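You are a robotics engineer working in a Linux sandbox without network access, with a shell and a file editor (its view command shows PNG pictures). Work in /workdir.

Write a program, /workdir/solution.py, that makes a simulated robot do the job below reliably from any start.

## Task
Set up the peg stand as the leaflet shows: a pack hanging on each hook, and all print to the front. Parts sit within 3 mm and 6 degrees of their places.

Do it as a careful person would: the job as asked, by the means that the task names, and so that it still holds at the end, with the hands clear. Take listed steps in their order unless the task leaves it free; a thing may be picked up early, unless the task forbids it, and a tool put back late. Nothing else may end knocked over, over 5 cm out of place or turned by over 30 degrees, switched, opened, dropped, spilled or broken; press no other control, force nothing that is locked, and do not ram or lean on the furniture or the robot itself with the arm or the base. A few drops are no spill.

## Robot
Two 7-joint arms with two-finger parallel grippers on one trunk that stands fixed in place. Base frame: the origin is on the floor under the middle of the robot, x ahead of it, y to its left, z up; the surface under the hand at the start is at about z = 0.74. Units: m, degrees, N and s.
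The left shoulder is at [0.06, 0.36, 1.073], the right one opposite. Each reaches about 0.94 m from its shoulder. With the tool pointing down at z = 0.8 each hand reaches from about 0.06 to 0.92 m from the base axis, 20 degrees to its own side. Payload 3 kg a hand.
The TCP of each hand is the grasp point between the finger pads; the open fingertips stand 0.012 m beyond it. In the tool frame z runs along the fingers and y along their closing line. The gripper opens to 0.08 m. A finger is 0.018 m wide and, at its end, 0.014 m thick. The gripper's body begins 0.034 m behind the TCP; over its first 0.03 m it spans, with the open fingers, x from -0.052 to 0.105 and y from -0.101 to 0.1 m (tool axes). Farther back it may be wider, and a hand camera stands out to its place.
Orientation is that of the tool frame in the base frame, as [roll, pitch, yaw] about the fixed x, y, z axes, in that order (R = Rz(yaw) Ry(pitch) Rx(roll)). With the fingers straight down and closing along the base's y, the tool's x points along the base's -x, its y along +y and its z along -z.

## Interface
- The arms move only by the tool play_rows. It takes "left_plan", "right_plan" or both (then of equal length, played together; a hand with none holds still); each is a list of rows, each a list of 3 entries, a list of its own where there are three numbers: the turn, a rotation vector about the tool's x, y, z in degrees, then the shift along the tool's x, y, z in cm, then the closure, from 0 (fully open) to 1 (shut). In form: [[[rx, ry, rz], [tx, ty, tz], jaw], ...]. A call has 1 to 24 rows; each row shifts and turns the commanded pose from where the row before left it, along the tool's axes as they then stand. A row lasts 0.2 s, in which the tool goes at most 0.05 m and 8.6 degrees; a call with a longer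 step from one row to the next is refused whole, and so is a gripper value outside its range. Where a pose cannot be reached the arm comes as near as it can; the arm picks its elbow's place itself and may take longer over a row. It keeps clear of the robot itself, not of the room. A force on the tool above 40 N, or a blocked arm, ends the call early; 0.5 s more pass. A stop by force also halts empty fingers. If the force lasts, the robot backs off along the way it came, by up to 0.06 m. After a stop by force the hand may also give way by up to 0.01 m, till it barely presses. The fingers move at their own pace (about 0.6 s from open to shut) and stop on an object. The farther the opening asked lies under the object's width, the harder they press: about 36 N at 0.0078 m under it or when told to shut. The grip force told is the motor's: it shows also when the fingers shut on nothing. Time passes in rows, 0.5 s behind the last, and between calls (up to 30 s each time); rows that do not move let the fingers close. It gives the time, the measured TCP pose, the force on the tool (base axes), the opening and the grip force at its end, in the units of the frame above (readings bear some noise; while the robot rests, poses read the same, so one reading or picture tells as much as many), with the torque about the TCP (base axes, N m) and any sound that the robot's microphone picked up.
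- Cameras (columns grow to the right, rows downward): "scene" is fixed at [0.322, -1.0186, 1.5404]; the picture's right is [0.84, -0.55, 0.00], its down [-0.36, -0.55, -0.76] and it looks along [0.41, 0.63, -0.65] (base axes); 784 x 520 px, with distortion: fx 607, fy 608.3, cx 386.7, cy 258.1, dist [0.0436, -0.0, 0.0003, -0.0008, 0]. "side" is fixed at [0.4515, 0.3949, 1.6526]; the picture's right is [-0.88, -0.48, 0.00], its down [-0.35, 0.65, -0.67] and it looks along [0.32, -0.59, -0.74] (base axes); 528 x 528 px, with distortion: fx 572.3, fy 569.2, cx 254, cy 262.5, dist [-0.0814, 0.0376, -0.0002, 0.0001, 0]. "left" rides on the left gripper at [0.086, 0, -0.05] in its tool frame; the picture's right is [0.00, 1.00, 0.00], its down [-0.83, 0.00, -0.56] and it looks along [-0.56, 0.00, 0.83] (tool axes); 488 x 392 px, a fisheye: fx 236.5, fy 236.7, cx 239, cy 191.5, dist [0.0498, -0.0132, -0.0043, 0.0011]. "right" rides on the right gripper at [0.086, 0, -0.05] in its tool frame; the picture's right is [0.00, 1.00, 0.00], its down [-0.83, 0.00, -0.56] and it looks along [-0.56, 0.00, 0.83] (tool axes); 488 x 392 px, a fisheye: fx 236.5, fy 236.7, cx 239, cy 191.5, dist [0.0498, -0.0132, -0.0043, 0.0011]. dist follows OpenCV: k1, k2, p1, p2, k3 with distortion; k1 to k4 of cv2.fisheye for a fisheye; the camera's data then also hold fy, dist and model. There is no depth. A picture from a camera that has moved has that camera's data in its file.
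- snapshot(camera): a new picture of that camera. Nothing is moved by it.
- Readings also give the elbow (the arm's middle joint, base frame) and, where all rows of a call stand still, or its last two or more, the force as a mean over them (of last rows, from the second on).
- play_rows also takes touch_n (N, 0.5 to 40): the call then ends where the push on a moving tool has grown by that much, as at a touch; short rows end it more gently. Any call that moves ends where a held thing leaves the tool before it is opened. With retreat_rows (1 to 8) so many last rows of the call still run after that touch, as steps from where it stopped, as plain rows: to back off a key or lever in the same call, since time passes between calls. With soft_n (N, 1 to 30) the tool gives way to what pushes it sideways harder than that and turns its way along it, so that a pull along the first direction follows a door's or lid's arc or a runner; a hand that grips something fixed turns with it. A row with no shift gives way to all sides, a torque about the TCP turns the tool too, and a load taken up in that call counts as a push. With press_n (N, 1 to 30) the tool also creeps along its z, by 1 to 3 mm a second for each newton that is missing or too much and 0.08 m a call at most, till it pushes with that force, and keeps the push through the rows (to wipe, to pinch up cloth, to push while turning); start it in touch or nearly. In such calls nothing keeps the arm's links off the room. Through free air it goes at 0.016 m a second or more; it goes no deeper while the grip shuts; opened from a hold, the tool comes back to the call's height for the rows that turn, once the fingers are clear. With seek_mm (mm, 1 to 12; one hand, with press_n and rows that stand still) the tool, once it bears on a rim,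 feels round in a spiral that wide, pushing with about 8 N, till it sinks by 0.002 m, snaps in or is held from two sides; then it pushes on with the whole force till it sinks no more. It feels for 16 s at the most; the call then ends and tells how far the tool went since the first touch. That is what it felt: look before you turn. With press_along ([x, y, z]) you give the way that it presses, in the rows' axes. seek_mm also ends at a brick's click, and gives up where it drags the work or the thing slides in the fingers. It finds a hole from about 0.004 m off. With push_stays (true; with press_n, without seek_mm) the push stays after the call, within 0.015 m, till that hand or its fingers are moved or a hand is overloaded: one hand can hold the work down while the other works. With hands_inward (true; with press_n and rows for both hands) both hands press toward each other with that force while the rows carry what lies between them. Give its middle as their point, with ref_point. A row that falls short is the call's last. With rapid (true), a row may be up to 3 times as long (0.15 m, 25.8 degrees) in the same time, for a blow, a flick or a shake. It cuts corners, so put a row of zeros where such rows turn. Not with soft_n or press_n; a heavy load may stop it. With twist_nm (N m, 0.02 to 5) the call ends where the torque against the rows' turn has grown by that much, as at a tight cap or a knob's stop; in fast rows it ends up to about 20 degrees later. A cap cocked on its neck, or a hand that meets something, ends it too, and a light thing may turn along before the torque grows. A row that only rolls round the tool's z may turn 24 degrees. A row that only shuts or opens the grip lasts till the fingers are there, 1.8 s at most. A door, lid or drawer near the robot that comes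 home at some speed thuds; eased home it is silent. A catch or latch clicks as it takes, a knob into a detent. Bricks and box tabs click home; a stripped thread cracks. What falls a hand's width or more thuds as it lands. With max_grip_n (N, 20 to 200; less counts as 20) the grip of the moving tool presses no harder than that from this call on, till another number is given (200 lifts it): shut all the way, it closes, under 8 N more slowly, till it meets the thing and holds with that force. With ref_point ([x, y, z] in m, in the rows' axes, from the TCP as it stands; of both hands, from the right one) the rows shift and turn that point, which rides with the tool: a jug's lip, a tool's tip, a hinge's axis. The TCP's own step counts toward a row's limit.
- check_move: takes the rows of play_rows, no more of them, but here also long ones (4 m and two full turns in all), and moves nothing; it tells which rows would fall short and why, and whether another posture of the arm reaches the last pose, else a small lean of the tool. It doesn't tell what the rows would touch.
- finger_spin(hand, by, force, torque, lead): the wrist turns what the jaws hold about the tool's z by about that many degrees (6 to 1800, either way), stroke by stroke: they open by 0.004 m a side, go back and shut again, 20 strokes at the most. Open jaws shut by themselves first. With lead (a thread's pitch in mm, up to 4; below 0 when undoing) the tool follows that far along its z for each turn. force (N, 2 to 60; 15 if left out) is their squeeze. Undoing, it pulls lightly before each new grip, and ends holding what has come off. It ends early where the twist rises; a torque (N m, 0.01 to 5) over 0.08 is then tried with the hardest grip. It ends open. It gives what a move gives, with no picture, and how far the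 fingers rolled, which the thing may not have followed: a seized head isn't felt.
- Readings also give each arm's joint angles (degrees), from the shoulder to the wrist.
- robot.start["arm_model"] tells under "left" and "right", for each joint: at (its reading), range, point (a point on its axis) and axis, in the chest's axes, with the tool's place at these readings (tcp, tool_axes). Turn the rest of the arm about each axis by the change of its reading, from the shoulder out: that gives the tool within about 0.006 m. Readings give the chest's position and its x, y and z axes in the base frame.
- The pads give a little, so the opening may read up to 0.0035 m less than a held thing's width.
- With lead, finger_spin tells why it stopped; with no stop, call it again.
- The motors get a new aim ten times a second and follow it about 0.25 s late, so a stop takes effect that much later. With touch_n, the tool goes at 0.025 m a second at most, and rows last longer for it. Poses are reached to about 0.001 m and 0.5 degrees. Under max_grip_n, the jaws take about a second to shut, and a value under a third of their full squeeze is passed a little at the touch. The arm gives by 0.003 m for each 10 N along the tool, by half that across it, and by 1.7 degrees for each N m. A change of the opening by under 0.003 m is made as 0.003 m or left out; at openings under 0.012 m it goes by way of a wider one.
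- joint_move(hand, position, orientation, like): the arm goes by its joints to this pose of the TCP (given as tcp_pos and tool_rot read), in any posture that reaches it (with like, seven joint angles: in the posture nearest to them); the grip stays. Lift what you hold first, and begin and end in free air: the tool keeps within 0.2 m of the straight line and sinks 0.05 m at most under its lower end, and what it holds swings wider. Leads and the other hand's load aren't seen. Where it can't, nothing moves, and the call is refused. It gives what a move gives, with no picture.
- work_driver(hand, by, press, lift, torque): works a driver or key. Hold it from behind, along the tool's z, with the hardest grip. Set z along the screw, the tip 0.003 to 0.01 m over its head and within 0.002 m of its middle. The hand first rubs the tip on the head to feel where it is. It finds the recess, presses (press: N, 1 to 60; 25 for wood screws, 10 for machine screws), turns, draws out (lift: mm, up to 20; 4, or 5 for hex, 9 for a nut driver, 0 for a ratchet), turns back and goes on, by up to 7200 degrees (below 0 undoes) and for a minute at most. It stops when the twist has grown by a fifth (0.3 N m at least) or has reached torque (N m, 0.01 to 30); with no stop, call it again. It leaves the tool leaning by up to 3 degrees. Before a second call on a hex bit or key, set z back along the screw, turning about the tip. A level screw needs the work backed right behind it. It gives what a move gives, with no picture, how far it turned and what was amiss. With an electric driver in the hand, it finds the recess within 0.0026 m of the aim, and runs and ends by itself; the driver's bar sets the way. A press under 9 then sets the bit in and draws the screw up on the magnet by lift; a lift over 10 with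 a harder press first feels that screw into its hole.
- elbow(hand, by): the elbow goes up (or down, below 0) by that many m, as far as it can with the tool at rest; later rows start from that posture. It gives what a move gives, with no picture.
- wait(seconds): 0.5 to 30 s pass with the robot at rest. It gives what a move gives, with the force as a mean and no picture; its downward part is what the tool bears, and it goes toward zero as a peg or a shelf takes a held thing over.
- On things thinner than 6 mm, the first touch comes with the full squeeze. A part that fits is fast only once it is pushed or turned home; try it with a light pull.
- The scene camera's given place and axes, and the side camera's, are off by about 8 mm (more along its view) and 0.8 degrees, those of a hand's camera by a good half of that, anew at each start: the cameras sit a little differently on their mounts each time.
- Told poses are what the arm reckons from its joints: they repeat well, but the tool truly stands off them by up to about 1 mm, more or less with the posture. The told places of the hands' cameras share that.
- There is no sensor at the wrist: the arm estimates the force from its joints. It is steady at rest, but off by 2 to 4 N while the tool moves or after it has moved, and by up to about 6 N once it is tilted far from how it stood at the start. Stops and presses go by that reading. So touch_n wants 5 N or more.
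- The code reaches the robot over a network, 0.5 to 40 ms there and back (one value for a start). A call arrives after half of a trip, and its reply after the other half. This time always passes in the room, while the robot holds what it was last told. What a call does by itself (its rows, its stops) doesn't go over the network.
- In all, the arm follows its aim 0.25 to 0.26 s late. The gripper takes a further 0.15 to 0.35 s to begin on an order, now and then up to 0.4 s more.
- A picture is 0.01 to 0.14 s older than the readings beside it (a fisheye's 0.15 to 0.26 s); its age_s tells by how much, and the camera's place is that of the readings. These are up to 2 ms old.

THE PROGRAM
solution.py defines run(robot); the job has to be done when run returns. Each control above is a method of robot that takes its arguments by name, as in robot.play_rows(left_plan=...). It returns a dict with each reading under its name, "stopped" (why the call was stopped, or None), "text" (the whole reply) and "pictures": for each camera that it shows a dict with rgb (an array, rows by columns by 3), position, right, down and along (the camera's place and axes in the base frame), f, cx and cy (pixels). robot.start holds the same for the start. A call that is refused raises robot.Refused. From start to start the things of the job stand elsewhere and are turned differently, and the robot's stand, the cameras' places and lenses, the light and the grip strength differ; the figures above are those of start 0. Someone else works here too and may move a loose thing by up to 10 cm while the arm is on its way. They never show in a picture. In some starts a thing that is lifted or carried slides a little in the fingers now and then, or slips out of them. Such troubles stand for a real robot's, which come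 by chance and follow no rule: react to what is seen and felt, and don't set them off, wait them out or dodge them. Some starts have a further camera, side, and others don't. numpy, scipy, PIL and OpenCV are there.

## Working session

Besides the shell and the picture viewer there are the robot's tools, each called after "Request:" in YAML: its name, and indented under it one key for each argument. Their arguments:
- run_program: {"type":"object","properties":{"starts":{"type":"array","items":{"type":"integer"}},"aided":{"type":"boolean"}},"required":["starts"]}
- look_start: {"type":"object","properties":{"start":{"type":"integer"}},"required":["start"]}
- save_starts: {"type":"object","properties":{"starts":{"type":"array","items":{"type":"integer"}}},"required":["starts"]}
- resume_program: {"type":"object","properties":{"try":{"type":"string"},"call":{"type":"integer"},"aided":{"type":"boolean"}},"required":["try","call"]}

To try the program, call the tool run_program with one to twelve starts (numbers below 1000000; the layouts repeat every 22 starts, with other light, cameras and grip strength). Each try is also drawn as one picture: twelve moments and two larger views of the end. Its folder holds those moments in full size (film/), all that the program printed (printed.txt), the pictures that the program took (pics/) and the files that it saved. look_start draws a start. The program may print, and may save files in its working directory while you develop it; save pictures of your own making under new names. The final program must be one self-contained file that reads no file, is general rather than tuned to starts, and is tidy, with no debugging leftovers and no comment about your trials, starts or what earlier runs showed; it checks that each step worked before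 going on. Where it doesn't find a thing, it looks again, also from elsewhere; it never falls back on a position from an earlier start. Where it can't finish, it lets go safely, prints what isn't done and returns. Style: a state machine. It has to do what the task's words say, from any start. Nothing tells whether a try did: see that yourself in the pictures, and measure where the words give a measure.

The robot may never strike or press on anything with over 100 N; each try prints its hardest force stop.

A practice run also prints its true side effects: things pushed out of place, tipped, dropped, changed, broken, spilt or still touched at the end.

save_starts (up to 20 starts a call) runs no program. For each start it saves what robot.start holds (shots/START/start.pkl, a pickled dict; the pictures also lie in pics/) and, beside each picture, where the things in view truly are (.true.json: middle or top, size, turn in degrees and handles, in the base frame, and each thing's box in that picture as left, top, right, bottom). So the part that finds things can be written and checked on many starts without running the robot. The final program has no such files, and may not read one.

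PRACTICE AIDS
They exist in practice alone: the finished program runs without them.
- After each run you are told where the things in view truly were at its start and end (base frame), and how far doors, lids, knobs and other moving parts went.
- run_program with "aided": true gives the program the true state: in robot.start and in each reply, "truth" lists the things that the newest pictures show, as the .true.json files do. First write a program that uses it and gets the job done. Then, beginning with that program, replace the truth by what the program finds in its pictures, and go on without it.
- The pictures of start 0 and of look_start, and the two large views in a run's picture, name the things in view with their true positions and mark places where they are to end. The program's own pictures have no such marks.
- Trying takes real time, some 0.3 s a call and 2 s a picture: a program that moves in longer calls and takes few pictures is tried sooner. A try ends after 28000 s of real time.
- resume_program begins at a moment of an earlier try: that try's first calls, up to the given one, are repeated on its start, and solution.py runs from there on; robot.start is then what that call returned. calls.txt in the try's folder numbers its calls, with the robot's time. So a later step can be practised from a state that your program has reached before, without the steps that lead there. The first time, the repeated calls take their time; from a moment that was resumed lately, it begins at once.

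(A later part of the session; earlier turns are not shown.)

```bash
cd /workdir && head -95 runs/011_start10/log.txt | cut -c1-200
```

```text
   0.0 #0 SURVEY None cpu 0
  35.0 #28    find frame [1, 2, 3, 4, 5] [np.float64(1.72), np.float64(1.72), np.float64(1.72)] (0.8041 -0.2508 0.7380)[-0.5 -0.2  0.2] ERR [ 3.7  0.  -2.2] yaw 0.2 tilt 0.5/0
  35.0 #28    measure frame [1, 2, 3, 4, 5] met 0.79 moved [-4.   0.9 -0.1 -0.   0.  -0.3] ERR [-0.   0.5 -0. ] yaw -0.1 tilt 0.0/0
  35.0 #28    measure frame [6, 7, 8] met 0.81 moved [-0.1 -0.  -0.   0.  -0.   0. ] ERR [-0.2  0.4 -0.1] yaw -0.0 tilt 0.0/0
  35.0 #28    find leaflet [1, 2, 3, 4, 5, 6, 7, 8] [np.float64(1.51), np.float64(1.51), np.float64(1.51)] (0.8854 -0.6413 0.7416)[-0.1 -0.1  9.3] 
  35.0 #28    find full holder [1, 2, 3, 4, 5, 6, 7, 8] [np.float64(1.01)] (0.8456 0.0807 0.7392)[-0.  -0.2 -0.2] 
  35.0 #28    find rack [1, 2, 3, 4, 5, 6, 7, 8] [np.float64(0.96), np.float64(0.96), np.float64(0.96)] (0.7097 0.0505 0.7397)[-0.   0.1 -0.1] 
  35.0 #28    find red pack [1, 2, 3, 4, 5, 6, 7, 8] [np.float64(1.2), np.float64(1.21)] (0.6311 -0.4961 0.7406)[-0.1  0.  50.3] ERR [-0.9 -0.1  0.6] yaw -0.7 tilt 0.1/0
  35.0 #28    find blue pack [1, 2, 3, 4, 5, 6, 7, 8] [np.float64(1.57), np.float64(1.57)] (0.5640 -0.2152 0.7407)[  -0.    -0.3 -175.7] ERR [0.3 0.8 0.7] yaw -0.7 tilt 0.3/0
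  35.0 #28    find yellow pack [1, 2, 3, 4, 5, 6, 7, 8] [np.float64(1.33), np.float64(1.32), np.float64(1.33)] (0.5785 -0.4220 0.7406)[ 0.1 -0.3 86.2] ERR [-0.4  0.7  0.6] yaw -0.8 tilt 0.3/0
  35.0 #28    find hook [1, 2, 3, 4, 5, 6, 7, 8] [np.float64(1.18), np.float64(1.44), np.float64(1.45)] (0.7095 -0.0150 0.7899)[-0.   0.  -0.3] ERR [-0.5  0.1 -0.1] yaw -0.3 tilt 0.0/1
  35.0 #28    find hook [1, 2, 3, 4, 5, 6, 7, 8] [np.float64(1.23), np.float64(1.45), np.float64(1.43)] (0.7094 0.1150 0.7899)[-0.   0.1 -1.5] ERR [-0.6  0.8 -0.1] yaw -1.5 tilt 0.1/1
  35.0 #28    find hook [1, 2, 3, 4, 5, 6, 7, 8] [np.float64(1.42), np.float64(1.04)] (0.7097 0.0501 0.7899)[ 0.  0. -1.] ERR [-0.3  0.6 -0. ] yaw -1.0 tilt 0.0/1
  35.0 #28 CHOOSE None cpu 12
  35.0 #28 PLAN ('hook', 2) cpu 12
  35.0 #28    route origin lean0 right x[ 0 -4 20] from[ 0 34 94] cam[ 0 -9  3] | bar lean0 right 
  35.0 #28 PICK ('hook', 2) cpu 12
  49.9 #29    move left 16 (0.4200 0.3300 1.1000)[-180.    0. -180.] [ 0.7  0.3  0.9  0.1 -0.1 -0.2] q [ 17 -36 -11 147  -7  68  10]
  51.8 #30    jaws right 0.024 {} -> 0.0241 F [-2.6 -0.7 -1.2]
  57.3 #31    move right 21 (0.7095 0.0011 0.8662)[180.  -20.  -90.3] [ 0.1 -0.5 -1.2 -0.2 -0.  -0. ] q [ 24  60  17  56 -32  80 -46]
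  58.8 #33    follow hook [9] True [np.float64(1.63), np.float64(1.63)] moved [-0.6  0.1  0.3  0.  -0.   0.7] ERR [-1.1 -0.2  0.2] yaw 0.4 tilt 0.0/1
  61.8 #35    feel right False left [ 0.5  0.3 -0.3 -0.2  0.   0.1] F [-1.9 -2.3  0.3]
  62.5 #37    follow hook [10] True [np.float64(1.43), np.float64(1.53)] moved [ 0.   0.1  0.2  0.1 -0.1 -0.9] ERR [-1.1  0.3  0.4] yaw -0.5 tilt 0.2/1
  65.1 #39    feel right False left [ 0.3  0.6 -0.8  0.  -0.2 -0. ] F [-1.3 -0.9  0.6]
  65.8 #41    follow hook [11] True [np.float64(1.05), np.float64(1.16)] moved [-0.4  0.7 -0.4  0.2 -0.   0.1] ERR [-1.4  1.   0. ] yaw -0.4 tilt 0.3/1
  68.5 #43    jaws right 0 {'max_grip_n': 200} -> 0.0064 F [ 0.8 -1.7 -0.4]
  71.0 #44    feel right False left [ 0.1  0.4 -0.6  0.3  0.2 -0.1] F [-1.2 -0.2  1.8]
  71.7 #46    follow hook [12] True [np.float64(1.12), np.float64(1.07)] moved [-1.1  0.6 -0.2 -0.9 -0.3  0.2] ERR [-1.5  0.9  0.6] yaw -0.3 tilt 0.6/1
  71.7 #46 PLAN ('hook', 2) cpu 13
  71.7 #46    route bar lean0 right 
  71.7 #46 PUT ('hook', 2) cpu 13
  76.3 #47    move right 19 (0.8010 -0.3398 0.9597)[179.6 -18.9 -90.1] [ 0.7  0.4 -0.4  0.1 -0.2 -0.1] q [ -3  44  13  71 -30  71 -72]
  77.0 #49    follow hook [13] True [np.float64(1.09), np.float64(1.07)] moved [-0.   0.8 -1.5 -0.8  0.1 -0.2] ERR [-1.3  2.7 -1.2] yaw -0.3 tilt 0.7/1
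  77.9 #51    follow hook [14] True [np.float64(1.0), np.float64(0.99)] moved [ 0.  -0.   0.  -0.1  0.1 -0. ] ERR [-1.3  2.7 -1.2] yaw -0.4 tilt 0.7/1
  77.9 #51    measure hook [14] met 0.62 moved [-0.   0.  -0.   0.  -0.1  0. ] ERR [-1.3  2.7 -1.2] yaw -0.4 tilt 0.7/1
  77.9 #51    measure frame [14] met 0.67 moved [-0.2 -0.3  1.5  0.  -0.  -0.1] ERR [-0.5  0.1  1.4] yaw -0.1 tilt 0.1/0
  79.8 #54    follow hook [15] True [np.float64(1.0), np.float64(0.98)] moved [-0.  -0.2  0.2 -0.1  0.2 -0.1] ERR [-1.3  1.5 -0.8] yaw 0.1 tilt 0.2/1
  79.8 #54    measure hook [15] met 0.61 moved [-0.   0.  -0.  -0.1  0.  -0. ] ERR [-1.3  1.6 -0.8] yaw 0.1 tilt 0.3/1
  79.8 #54    measure frame [15] met 0.67 moved [-0.2 -0.3  0.5 -0.  -0.1  0.1] ERR [-0.8 -0.3  1.8] yaw 0.0 tilt 0.1/0
  82.8 #56    feel right False left [ 0.3 -0.3  0.3  0.2 -0.1  0.1] F [-1.5 -0.4  2.2]
  83.5 #58    follow hook [16] True [np.float64(0.96), np.float64(0.94)] moved [-0.  -0.1  0.2  0.3 -0.1  0.1] ERR [-1.1  1.4 -0.6] yaw 0.1 tilt 0.5/2
  83.5 #58    measure hook [16] met 0.66 moved [-0.  -0.   0.1  0.  -0.  -0. ] ERR [-1.1  1.3 -0.5] yaw 0.1 tilt 0.6/2
  83.5 #58    measure frame [16] met 0.66 moved [ 0.3  0.2  0.1  0.1 -0.  -0.1] ERR [-0.6 -0.2  1.8] yaw -0.0 tilt 0.2/0
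  87.5 #60    STOP right stopped in row 12 (right hand): the force on the tool changed by as much as was asked; the commanded pose now lies on the row's li F [-2.8, -0.8, 1.4] []
  87.5 #60    feel right True left [-0.4 -0.3  6.5  0.1  0.   0. ] F [-2.8 -0.8  1.4]
  89.6 #63    follow hook [17] True [np.float64(1.02), np.float64(1.02)] moved [-0.2 -0.2  0.2  0.3  0.3 -0.3] ERR [-1.   1.6 -0.8] yaw -0.4 tilt 0.5/1
  89.6 #63    measure hook [17] met 0.64 moved [-0.   0.  -0.1 -0.2  0.1 -0.1] ERR [-1.1  1.6 -0.8] yaw -0.5 tilt 0.4/1
  89.6 #63    measure frame [17] met 0.68 moved [-0.2 -0.1  0.1 -0.1  0.  -0. ] ERR [-0.7 -0.2  1.9] yaw -0.1 tilt 0.1/0
  92.5 #65    feel right False left [ 1.  -0.1 -0.4 -0.2  0.1  0.1] F [-0.3 -1.2 -0.4]
  93.2 #67    follow hook [18] True [np.float64(1.04), np.float64(1.04)] moved [ 0.1 -0.5  0.9  0.3 -0.   0.2] ERR [-1.5  1.3 -0.4] yaw -0.8 tilt 0.1/1
  93.2 #67    measure hook [18] met 0.66 moved [-0.   0.  -0.1 -0.2  0.1 -0.1] ERR [-1.5  1.4 -0.5] yaw -0.9 tilt 0.1/1
  93.2 #67    measure frame [18] met 0.69 moved [ 0.1 -0.3 -0.3 -0.  -0.   0. ] ERR [-0.6 -0.4  1.6] yaw -0.0 tilt 0.1/0
  97.0 #69    STOP right stopped in row 10 (right hand): the force on the tool changed by as much as was asked; the commanded pose now lies on the row's li F [-1.2, -0.6, 0.8] []
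  97.0 #69    feel right True left [-0.2  0.3  7.4 -0.1  0.3  0. ] F [-1.2 -0.6  0.8]
  99.0 #72    follow hook [19] True [np.float64(1.04), np.float64(1.03)] moved [ 0.   0.1 -0.6 -0.8 -0.4  0.3] ERR [-1.1  1.1 -1.5] yaw 0.3 tilt 0.9/1
  99.0 #72    measure hook [19] met 0.63 moved [-0.   0.1 -0.2 -0.1  0.1 -0. ] ERR [-1.1  1.2 -1.6] yaw 0.3 tilt 0.9/1
  99.0 #72    measure frame [19] met 0.69 moved [-0.   0.5 -0.  -0.   0.   0. ] ERR [-0.6  0.1  1.6] yaw 0.0 tilt 0.1/0
 100.2 #73    move right 1 (0.7990 -0.3418 0.9604)[-179.7  -17.6  -90. ] [ 1.4 -0.8  0.7  0.1 -0.5 -0.2] q [ -4  43  13  73 -29  69 -72]
 102.1 #74    feel right False left [ 0.5 -0.6  0.2  0.2 -0.6 -0.2] F [ 0.9 -2.9  1.1]
 102.8 #76    follow hook [20] True [np.float64(0.89), np.float64(0.91)] moved [ 0.  -0.6  1.5  1.2  0.2 -0.2] ERR [-1.6  1.   0.4] yaw -0.4 tilt 1.3/2
 102.8 #76    measure hook [20] met 0.63 moved [-0.1  0.4 -0.6 -0.3  0.2 -0.1] ERR [-1.7  1.4 -0.2] yaw -0.5 tilt 0.9/2
 102.8 #76    measure frame [20] met 0.63 moved [-0.2 -0.2 -0.5 -0.1  0.1  0. ] ERR [-0.6  0.   1.2] yaw 0.0 tilt 0.1/0
 105.9 #78    STOP right stopped in row 7 (right hand): the force on the tool changed by as much as was asked; the commanded pose now lies on the row's lin F [-4.3, -1.3, 2.5] []
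 105.9 #78    feel right True left [-1.  -0.2 14.4  0.4 -0.  -0.1] F [-4.3 -1.3  2.5]
 108.0 #81    follow hook [21] True [np.float64(1.02), np.float64(1.01)] moved [ 0.2 -0.1 -0.4 -0.8 -0.4  0.3] ERR [-0.7  0.9 -0.7] yaw 0.3 tilt 0.8/1
 108.0 #81    measure hook [21] met 0.59 moved [-0.1 -0.4  0.6  0.   0.1 -0.1] ERR [-0.8  0.5 -0. ] yaw 0.2 tilt 0.8/1
 108.0 #81    measure frame [21] met 0.70 moved [ 0.2  0.1  0.2  0.1 -0.1  0. ] ERR [-0.6 -0.   1.3] yaw 0.0 tilt 0.1/0
 109.2 #82    move right 1 (0.7998 -0.3411 0.9590)[-179.6  -17.7  -89.9] [ 1.5  0.2  0.6 -0.5 -0.4  0.2] q [ -3  43  13  72 -29  69 -72]
 110.3 #83    STOP right stopped in row 3 (right hand): the force on the tool changed by as much as was asked; the commanded pose now lies on the row's lin F [-2.2, 0.3, -0.9] []
 110.3 #83    feel right True left [ 1.1  0.3 12.5 -0.1  0.1  0.2] F [-2.2  0.3 -0.9]
 112.0 #86    follow hook [22] True [np.float64(1.11), np.float64(1.13)] moved [-0.1  0.7 -1.1 -0.4  0.2  0.1] ERR [-1.7  1.2 -1.5] yaw 0.3 tilt 0.6/2
 112.0 #86    measure hook [22] met 0.68 moved [-0.1  0.3 -0.4 -0.1  0.3  0.1] ERR [-1.8  1.4 -1.8] yaw 0.4 tilt 0.8/2
 112.0 #86    measure frame [22] met 0.68 moved [ 0.  -0.3  0.6  0.1  0.  -0.1] ERR [-0.6 -0.4  1.9] yaw -0.0 tilt 0.1/0
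 113.9 #89    follow hook [23] True [np.float64(1.01), np.float64(0.91)] moved [ 0.1 -0.5  0.6  0.3 -0.4 -0.1] ERR [-1.   1.1 -1.2] yaw -0.2 tilt 0.8/2
 113.9 #89    measure hook [23] met 0.64 moved [-0.2  0.2 -0.3 -0.1  0.3  0.1] ERR [-1.2  1.2 -1.3] yaw -0.1 tilt 0.4/2
 113.9 #89    measure frame [23] met 0.68 moved [-0.2  0.4 -0.3 -0.   0.1 -0. ] ERR [-0.6  0.   1.6] yaw -0.1 tilt 0.1/0
 117.1 #91    feel right False left [ 0.6  0.1  1.3 -0.  -0.1 -0. ] F [-1.   0.6  0.5]
 117.8 #93    follow hook [24] True [np.float64(0.84), np.float64(0.92)] moved [ 0.1  0.8 -4.2  7.4 -0.3 -0.1] ERR [-1.7  3.2 -5.4] yaw -0.3 tilt 7.4/2
 117.8 #93    measure hook [24] met 0.60 moved [-0.  -0.3  0.5 -0.1  0.1 -0. ] ERR [-1.8  2.9 -4.8] yaw -0.3 tilt 7.3/2
 117.8 #93    measure frame [24] met 0.68 moved [ 0.3 -0.1  0.3 -0.  -0.1  0. ] ERR [-0.6 -0.   1.8] yaw -0.0 tilt 0.2/0
 120.2 #96    follow hook [25] True [np.float64(0.94), np.float64(0.98)] moved [ 0.2 -1.4  2.2 -1.8 -0.4  0.4] ERR [-0.9  0.4 -2.6] yaw 0.1 tilt 1.7/5
 120.2 #96    measure hook [25] met 0.54 moved [-0.   0.1 -0.2  0.1  0.   0.1] ERR [-1.   0.4 -2.8] yaw 0.1 tilt 1.6/5
 120.2 #96    measure frame [25] met 0.66 moved [ 0.2  0.1  0.3  0.  -0.   0.1] ERR [-0.4 -0.   2.1] yaw 0.0 tilt 0.2/0
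 124.3 #98    feel right False left [-0.1  0.6 -0.9 -0.   0.2  0.1] F [-3.4  0.9 -1.2]
 125.6 #99    jaws right 0.024 {} -> 0.0244 F [-1.   0.  -0.8]
 128.7 #100    feel right False left [ 0.5  0.4 -0.7 -0.3 -0.1  0.1] F [-2.1 -0.5  0.8]
 128.7 #100 CHECK ('hook', 2) cpu 16
 129.4 #102    follow hook [26] True [np.float64(1.41), np.float64(1.41)] moved [ 0.1 -0.1  4.6 -0.4  0.  -0.5] ERR [-0.9 -0.6  3.7] yaw 0.7 tilt 0.4/0
 129.4 #102    measure hook [26] met 0.80 moved [ 0.  -0.3  1.   0.1 -0.1 -0. ] ERR [-0.9 -0.9  4.6] yaw 0.6 tilt 0.3/0
 129.4 #102    measure frame [26] met 0.67 moved [-0.4 -0.2 -0.6 -0.2  0.1 -0. ] ERR [-0.6  0.1  1.6] yaw -0.0 tilt 0.2/0
 133.5 #103    move right 8 (0.7611 -0.3269 0.9916)[-180.   10.  160.] [-0.2  0.4 -0.3 -0.1 -0.2 -0.2] q [ 2 26  1 97 -6 48 27]
 138.2 #106    move right 9 (0.7834 -0.3282 0.9947)[180. -10. -80.] [ 0.2 -0.3 -1.1 -0.2  0.1  0.1] q [ -8  36  17  79 -22  67 -85]
 138.9 #108    measure frame [27, 28] met 0.70 moved [ 0.2  0.2 -0.7  0.1  0.1 -0.1] ERR [-0.3  0.3  0.9] yaw -0.1 tilt 0.1/0
 138.9 #108    follow hook [27, 28] True [np.float64(1.27), np.float64(1.28)] moved [-0.2  0.9 -3.7  0.5  0.2 -0.1] ERR [-0.8  0.2  0.2] yaw 0.4 tilt 0.4/0
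 138.9 #108    measure hook [27, 28] met 0.63 moved [-0.1  0.   0.1  0.2  0.2  0.2] ERR [-1.   0.   0.4] yaw 0.7 tilt 0.6/0
```

```bash
cd /workdir && ls && wc -l src/*
```

```text
build.sh
geo.py
old
pics
runs
shots
sol.py
solution.py
src
start0
t_find.py
t_ik.py
t_plan.py
t_survey.py
tmp
tools.py
v1.py
   156 src/a_geometry.py
   185 src/b_shapes.py
   375 src/c_vision.py
   217 src/d_arm.py
   185 src/e_scene.py
   358 src/f_planner.py
   291 src/g_skills.py
   156 src/h_main.py
    80 src/x_base.py
    25 src/x_survey.py
    42 src/x_t1.py
    34 src/x_t2.py
    52 src/x_t3.py
    20 src/x_t4.py
    12 src/x_t5.py
   120 src/z_dev.py
  2308 total
```

```bash
cd /workdir && cat src/a_geometry.py src/b_shapes.py
```

```text
"""Set up the peg stand: hooks on the bar, a pack on each hook, the header in the posts.

Every thing is found and measured by fitting its shape to the hand cameras' pictures.
A planner chooses grasps, set-downs and hand-overs, and a state machine runs the steps,
checks each one and goes back where a thing has moved, slid or fallen.

Poses are 4 x 4 matrices in the base frame, in metres. A thing's own axes are: x towards
its back, y to its left as the robot faces its front, z up.
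"""
import itertools
import math
from collections import Counter, namedtuple
from enum import Enum

import cv2
import numpy as np
from scipy import ndimage
from scipy.linalg import block_diag
from scipy.spatial.transform import Rotation

MM = 0.001
DEG = math.pi / 180
TABLE_Z = 0.74
X, Y, Z = np.eye(3)


# ---------------------------------------------------------------- poses

def turn(vector):
    """Rotation matrices from rotation vectors."""
    vector = np.asarray(vector, float)
    return Rotation.from_rotvec(vector.reshape(-1, 3)).as_matrix().reshape(vector.shape + (3,))


def turn_vector(matrix):
    """Rotation vectors from rotation matrices or poses."""
    matrix = matrix[..., :3, :3]
    return Rotation.from_matrix(matrix.reshape(-1, 3, 3)).as_rotvec().reshape(matrix.shape[:-1])


def pose(rotation=np.eye(3), place=(0, 0, 0)):
    place = np.asarray(place, float)
    result = np.zeros(np.broadcast_shapes(rotation.shape[:-2], place.shape[:-1]) + (4, 4))
    result[..., :3, :3], result[..., :3, 3], result[..., 3, 3] = rotation, place, 1
    return result


def shift(*millimetres):
    return pose(place=np.array(millimetres, float) * MM)


def about(axis, degrees):
    return pose(turn(np.multiply.outer(np.multiply(degrees, DEG), axis)))


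def inverse(frame):
    back = np.swapaxes(frame[..., :3, :3], -1, -2)
    return pose(back, -(back @ frame[..., :3, 3:])[..., 0])


def transform(frame, points):
    """Points (n, 3) of one or many poses, in the frame that the poses are given in."""
    return points @ np.swapaxes(frame[..., :3, :3], -1, -2) + frame[..., None, :3, 3]


def moved(frame, offset):
    return pose(frame[..., :3, :3], frame[..., :3, 3] + offset)


def nudged(frame, step, pivot):
    """The pose shifted by step[:3] and turned by step[3:] about a point, in base axes."""
    rotation = turn(step[..., 3:])
    arm = (rotation @ (frame[..., :3, 3] - pivot)[..., None])[..., 0]
    return pose(rotation @ frame[..., :3, :3], pivot + arm + step[..., :3])


def length(vectors):
    return np.linalg.norm(vectors, axis=-1)


def unit(vectors):
    return vectors / (length(vectors)[..., None] + 1e-12)


def angle_between(first, second):
    """The turn from one pose to another, in degrees."""
    trace = (first[..., :3, :3] * second[..., :3, :3]).sum((-1, -2))
    return np.arccos(np.clip((trace - 1) / 2, -1, 1)) / DEG


def swing(start, end):
    """The shortest turn from one direction to another, as a rotation vector."""
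    normal = np.cross(start, end)
    return unit(normal) * np.arctan2(length(normal), (start * end).sum(-1))[..., None]


def heading(frame):
    return math.atan2(frame[1, 0], frame[0, 0]) / DEG


class Boxes(namedtuple("Boxes", "poses halves")):
    """Oriented boxes: the poses of their middles and their half sizes."""

    def at(self, frame):
        return Boxes(frame[..., None, :, :] @ self.poses, self.halves)

    @staticmethod
    def join(groups):
        groups = [Boxes(np.zeros((0, 4, 4)), np.zeros((0, 3)))] + list(groups)
        return Boxes(*(np.concatenate(parts) for parts in zip(*groups)))

    def local(self, points):
        return transform(inverse(self.poses), points)

    def contain(self, points):
        return (abs(self.local(points)) < self.halves[:, None]).all(-1).any(0)

    def lowest(self):
        return (self.poses[:, 2, 3] - (abs(self.poses[:, 2, :3]) * self.halves).sum(1)).min()

    def entry(self, eye, offsets):
        """Where the rays eye + t * offsets first meet a box, as t."""
        start = self.local(eye[None])
        slope = 1 / (offsets @ self.poses[:, :3, :3] + 1e-15)
        middle, spread = -start * slope, (self.halves[:, None] - 0.05 * MM) * abs(slope)
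        near, far = (middle - spread).max(-1), (middle + spread).min(-1)
        return np.where((far > near) & (near > 0), near, np.inf).min(0, initial=np.inf)

    def clearance(self, others, limit=0.04):
        """For each set (first axis) of these boxes, a lower bound of the gap to the others."""
        poses = self.poses.reshape((-1,) + self.poses.shape[-3:])
        halves = np.broadcast_to(self.halves, poses.shape[:2] + (3,))
        result = np.full(len(poses), limit)
        centres = others.local(poses[..., :3, 3].reshape(-1, 3))
        outside = length(np.maximum(abs(centres) - others.halves[:, None], 0))
        other, own = np.nonzero(outside < length(halves).ravel() + limit)
        a, b = others.halves[other], halves.reshape(-1, 3)[own]
        t = centres[other, own]
        r = np.swapaxes(others.poses[other, :3, :3], 1, 2) @ poses.reshape(-1, 4, 4)[own, :3, :3]
        s = abs(r)
        gap = np.maximum((abs(t) - a - np.einsum("nij,nj->ni", s, b)).max(1),
                         (abs(np.einsum("ni,nij->nj", t, r)) - b - np.einsum("ni,nij->nj", a, s)).max(1))
        for i, j in itertools.product(range(3), repeat=2):
            i1, i2, j1, j2 = (i + 1) % 3, (i + 2) % 3, (j + 1) % 3, (j + 2) % 3
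            size = np.hypot(r[:, i1, j], r[:, i2, j])
            apart = (abs(t[:, i2] * r[:, i1, j] - t[:, i1] * r[:, i2, j]) - a[:, i1] * s[:, i2, j]
                     - a[:, i2] * s[:, i1, j] - b[:, j1] * s[:, i, j2] - b[:, j2] * s[:, i, j1])
            gap = np.where(size > 0.05, np.maximum(gap, apart / (size + 1e-9)), gap)
        np.minimum.at(result, own // poses.shape[1], gap)
        return result


def box(x, y, z, frame=np.eye(4)):
    """One box from its extents in mm; a single number stands for plus and minus that."""
    span = np.array([(-e, e) if np.isscalar(e) else sorted(e) for e in (x, y, z)], float) * MM
    return Boxes((frame @ pose(place=span.mean(1)))[None], (np.diff(span, axis=1) / 2).T)


# ---------------------------------------------------------------- shapes

def scatter(count):
    """Evenly spread points in the square from -1 to 1."""
    steps = np.arange(count)[:, None] + 0.5
    return np.hstack([steps / count, steps * 0.6180339887 % 1]) * 2 - 1


class Shape:
    """A rigid shape with what is needed to find it: coloured surface points and edge points.

    parts: (box, colour); rods: (from, to, radius) in mm; prints: (box, colour) that recolour
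    the surface inside them; rests: the turns in which it can stand or lie on a level top;
    flips: the turns that only its print gives away.
    """

    def __init__(self, parts, prints=(), rods=(), rod_colour=None, rests=(np.eye(4),), flips=(), spacing=2.0, points=500):
        self.flips = np.array([np.eye(4), *flips])
        self.blocks = Boxes.join(part for part, _ in parts)
        parts = parts + [(self._round_rod(*rod), rod_colour) for rod in rods]
        self.solid = Boxes.join(part for part, _ in parts)
        signs = np.array(list(itertools.product((-1, 1), repeat=3)))
        self.corners = transform(self.solid.poses, signs * self.solid.halves[:, None]).reshape(-1, 3)
        self.rests = np.array([moved(rest, -Z * min(transform(rest, self.corners)[:, 2].min(), 0)) for rest in rests])
        self._cover(parts, prints, points)
        self._outline(rods, spacing * MM)
        self.radius = length(self.corners - self.middle).max()

    @staticmethod
    def _round_rod(start, end, radius):
        start, end = np.array(start) * MM, np.array(end) * MM
        frame = pose(turn(swing(Z, unit(end - start))), (start + end) / 2)
        return box(0.7 * radius, 0.7 * radius, length(end - start) / 2 / MM, frame)

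    def _cover(self, parts, prints, count):
        faces = [(frame, half, axis, side, colour) for (((frame,), (half,)), colour) in parts
                 for axis in range(3) for side in (-1, 1) if colour]
        areas = [4 * half.prod() / half[axis] for _, half, axis, _, _ in faces]
        columns = []
        for (frame, half, axis, side, colour), area in zip(faces, areas):
            n = max(3, round(count * area / sum(areas)))
            across = sorted(set(range(3)) - {axis}, key=lambda k: -half[k])
            local = np.full((n, 3), float(side))
            local[:, across] = scatter(n)
            columns.append((transform(frame, local * half), np.tile(side * frame[:3, axis], (n, 1)),
                            np.full(n, area / n), np.full(n, colour, object)))
        points, normals, areas, colours = map(np.concatenate, zip(*columns))
        for region, colour in prints:
            colours[region.contain(points)] = colour
        bare = ~self.blocks.contain(points + 0.1 * MM * normals)
        self.points, self.normals, self.areas = points[bare], normals[bare], areas[bare]
        self.palette = sorted(set(colours[bare]))
        self.colours = np.array([self.palette.index(colour) for colour in colours[bare]])
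        self.middle = np.average(self.points, axis=0, weights=self.areas)

    def _outline(self, rods, spacing):
        columns = []

        def along(start, end):
            n = max(2, round(length(end - start) / spacing))
            return start + np.outer((np.arange(n) + 0.5) / n, end - start)

        def add(points, direction, radius=0.0):
            columns.append((points, np.tile(unit(direction), (len(points), 1)), np.full(len(points), radius)))

        for frame, half in zip(*self.blocks):
            for axis, u, v in itertools.product(range(3), (-1, 1), (-1, 1)):
                a, b, c = (frame[:3, (axis + k) % 3] * half[(axis + k) % 3] for k in range(3))
                middle = frame[:3, 3] + u * b + v * c
                points = along(middle - a, middle + a)
                filled = sum(self.blocks.contain(points + 0.1 * MM * (i * unit(b) + j * unit(c)))
                             for i in (-1, 1) for j in (-1, 1))
                add(points[filled == 1], a)
        for start, end, radius in rods:
            start, end = np.array(start) * MM, np.array(end) * MM
            for side in (radius, -radius):
                add(along(start, end), end - start, side * MM)
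        self.edge_points, self.edge_ways, self.edge_radii = map(np.concatenate, zip(*columns))
        self.spacing = spacing


HOOK_PITCH = 85
BASE_TOP = 12
BAR_TOP = 164.2
POST_TOP = 216
SLOT_FLOOR = 200.4
RACK_PITCH = 65
RACK_TOP = 50
PRONG_DROP = 22
PRONG_REACH = 67.5
HOLE_MIDDLE = 89.5
HANG_HEIGHT = 94.8
PACK_AHEAD = 35
HEADER_HALF = 140
HEADER_HEIGHT = 70
HOLDER_FLOOR = 6
HOLDER_TOP = 21

LYING = [about(Y, 90), about(Y, -90), about(X, 90), about(X, -90)]

FRAME = Shape(
    [(box((-110, 30), 150, (4, BASE_TOP)), "dark"), (box(3, 127.6, (136.4, BAR_TOP)), None)]
    + [(part, "dark") for side in (-1, 1) for part in (
        box(7.6, (127.6 * side, 146.6 * side), (BASE_TOP, SLOT_FLOOR)),
        box((2.3, 7.6), (127.6 * side, 146.6 * side), (SLOT_FLOOR, POST_TOP)),
        box((-7.6, -2.3), (127.6 * side, 146.6 * side), (SLOT_FLOOR, POST_TOP)),
        box(2.3, (140.6 * side, 146.6 * side), (SLOT_FLOOR, POST_TOP)))],
    rods=[((0, y, BAR_TOP), (0, y, 171.5), 2.5)
          for y in (k * HOOK_PITCH + side * 13.5 for k in (-1, 0, 1) for side in (-1, 1))],
    spacing=2.5, points=1200)

RACK = Shape([(box(20, 105, (0, 5)), "brown"), (box(3, 90, (5, RACK_TOP)), "brown")], spacing=3)

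HOOK = Shape(
    [(box(3.2, 10, (4, 20)), "white"), (box(7, 10, (0, 4)), "white"),
     (box((-7, -3.7), 10, (-26, 0)), "white"), (box((3.7, 7), 10, (-18, 0)), "white")],
    rods=[((-7, 0, -PRONG_DROP), (-55, 0, -PRONG_DROP), 1.5), ((-55, 0, -PRONG_DROP), (-PRONG_REACH, 0, -18.5), 1.5)],
    rod_colour="label", rests=[np.eye(4), about(Y, -150), about(Y, 90)] + LYING[2:], spacing=1.2, points=450)

PACKS = {colour: Shape(
    [(box(10, 23, (0, 76)), colour), (box(1, 23, (76, 84)), colour), (box(1, 23, (96.5, 106)), colour),
     (box(1, (8, 23), (84, 96.5)), colour), (box(1, (-23, -8), (84, 96.5)), colour)],
    prints=[(box((9.9, 11), 23, (0, 76)), "label")], rests=[np.eye(4)] + LYING, flips=[about(Z, 180)], points=700)
    for colour in ("red", "blue", "yellow")}


def header_board(bottom):
    """The header's part and its prints, with its lower edge at that height."""
    base = shift(0, 0, bottom)
    return ([(box(2, HEADER_HALF, (0, HEADER_HEIGHT), base), "pale")],
            [(box((-3, -1.9), HEADER_HALF, (0, HEADER_HEIGHT), base), "pink"), (box((-3, -1.9), 114, (39, 60), base), "title")])


HEADER = Shape(*header_board(0), rests=LYING[:2], spacing=3, points=1000,
               flips=[about(Z, 180)] + [shift(0, 0, HEADER_HEIGHT) @ about(axis, 180) for axis in (X, Y)])

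HOLDER_PARTS = [(box(15, 160, (0, HOLDER_FLOOR)), "brown")] + [
    (box((2.5 * side, 8 * side), 146, (HOLDER_FLOOR, HOLDER_TOP)), "brown") for side in (-1, 1)]
HOLDER = Shape(HOLDER_PARTS, spacing=4)
FULL_HOLDER = Shape(HOLDER_PARTS + header_board(HOLDER_FLOOR)[0], header_board(HOLDER_FLOOR)[1], spacing=4, points=1200)

LEAFLET = Shape([(box((0, 3), 210, (0, 300), shift(0, 0, 4) @ about(Y, 30)), "paper"), (box((0, 190), 210, (0, 3)), None)],
                spacing=8, points=900)

FINGERTIP = 12
FINGER_HALF = 9
HAND_BODY = Boxes.join([
    box(25, 102, (-46, -33)), box(33, 104, (-112, -46)), box((-55, -28), 24, (-100, -54)),
    box((28, 90), 14, (-95, -62)), box(22, 22, (-26, 2), shift(86, 0, -50) @ about(Y, -34.25)),
    box(45, 24, (-260, -112)), box(35, 35, (-260, -112)), box(24, 45, (-260, -112))])


def finger_boxes(width):
    """The fingers in the tool's frame, the jaws being that far apart."""
    inner = width / 2 / MM
    return Boxes.join(part for side in (-1, 1) for part in (
        box(FINGER_HALF, (side * inner, side * (inner + 14)), (-10, FINGERTIP)),
        box(10.5, (side * (inner + 1), side * (inner + 21)), (-22, -10)),
        box(10.5, (side * (inner + 8), side * (inner + 28)), (-36, -22))))


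def hand_boxes(width):
    return Boxes.join([finger_boxes(width), HAND_BODY])


class Thing:
    """A thing in the room; its pose is None while its place is not known."""

    def __init__(self, name, shape):
        self.name, self.shape = name, shape
        self.pose = self.last_pose = self.carrier = None

    def lose(self):
        if self.pose is not None:
            self.pose, self.last_pose = None, self.pose

    @property
    def middle(self):
        return transform(self.pose, self.shape.middle[None])[0]

    @property
    def solid(self):
        return self.shape.solid.at(self.pose)
```

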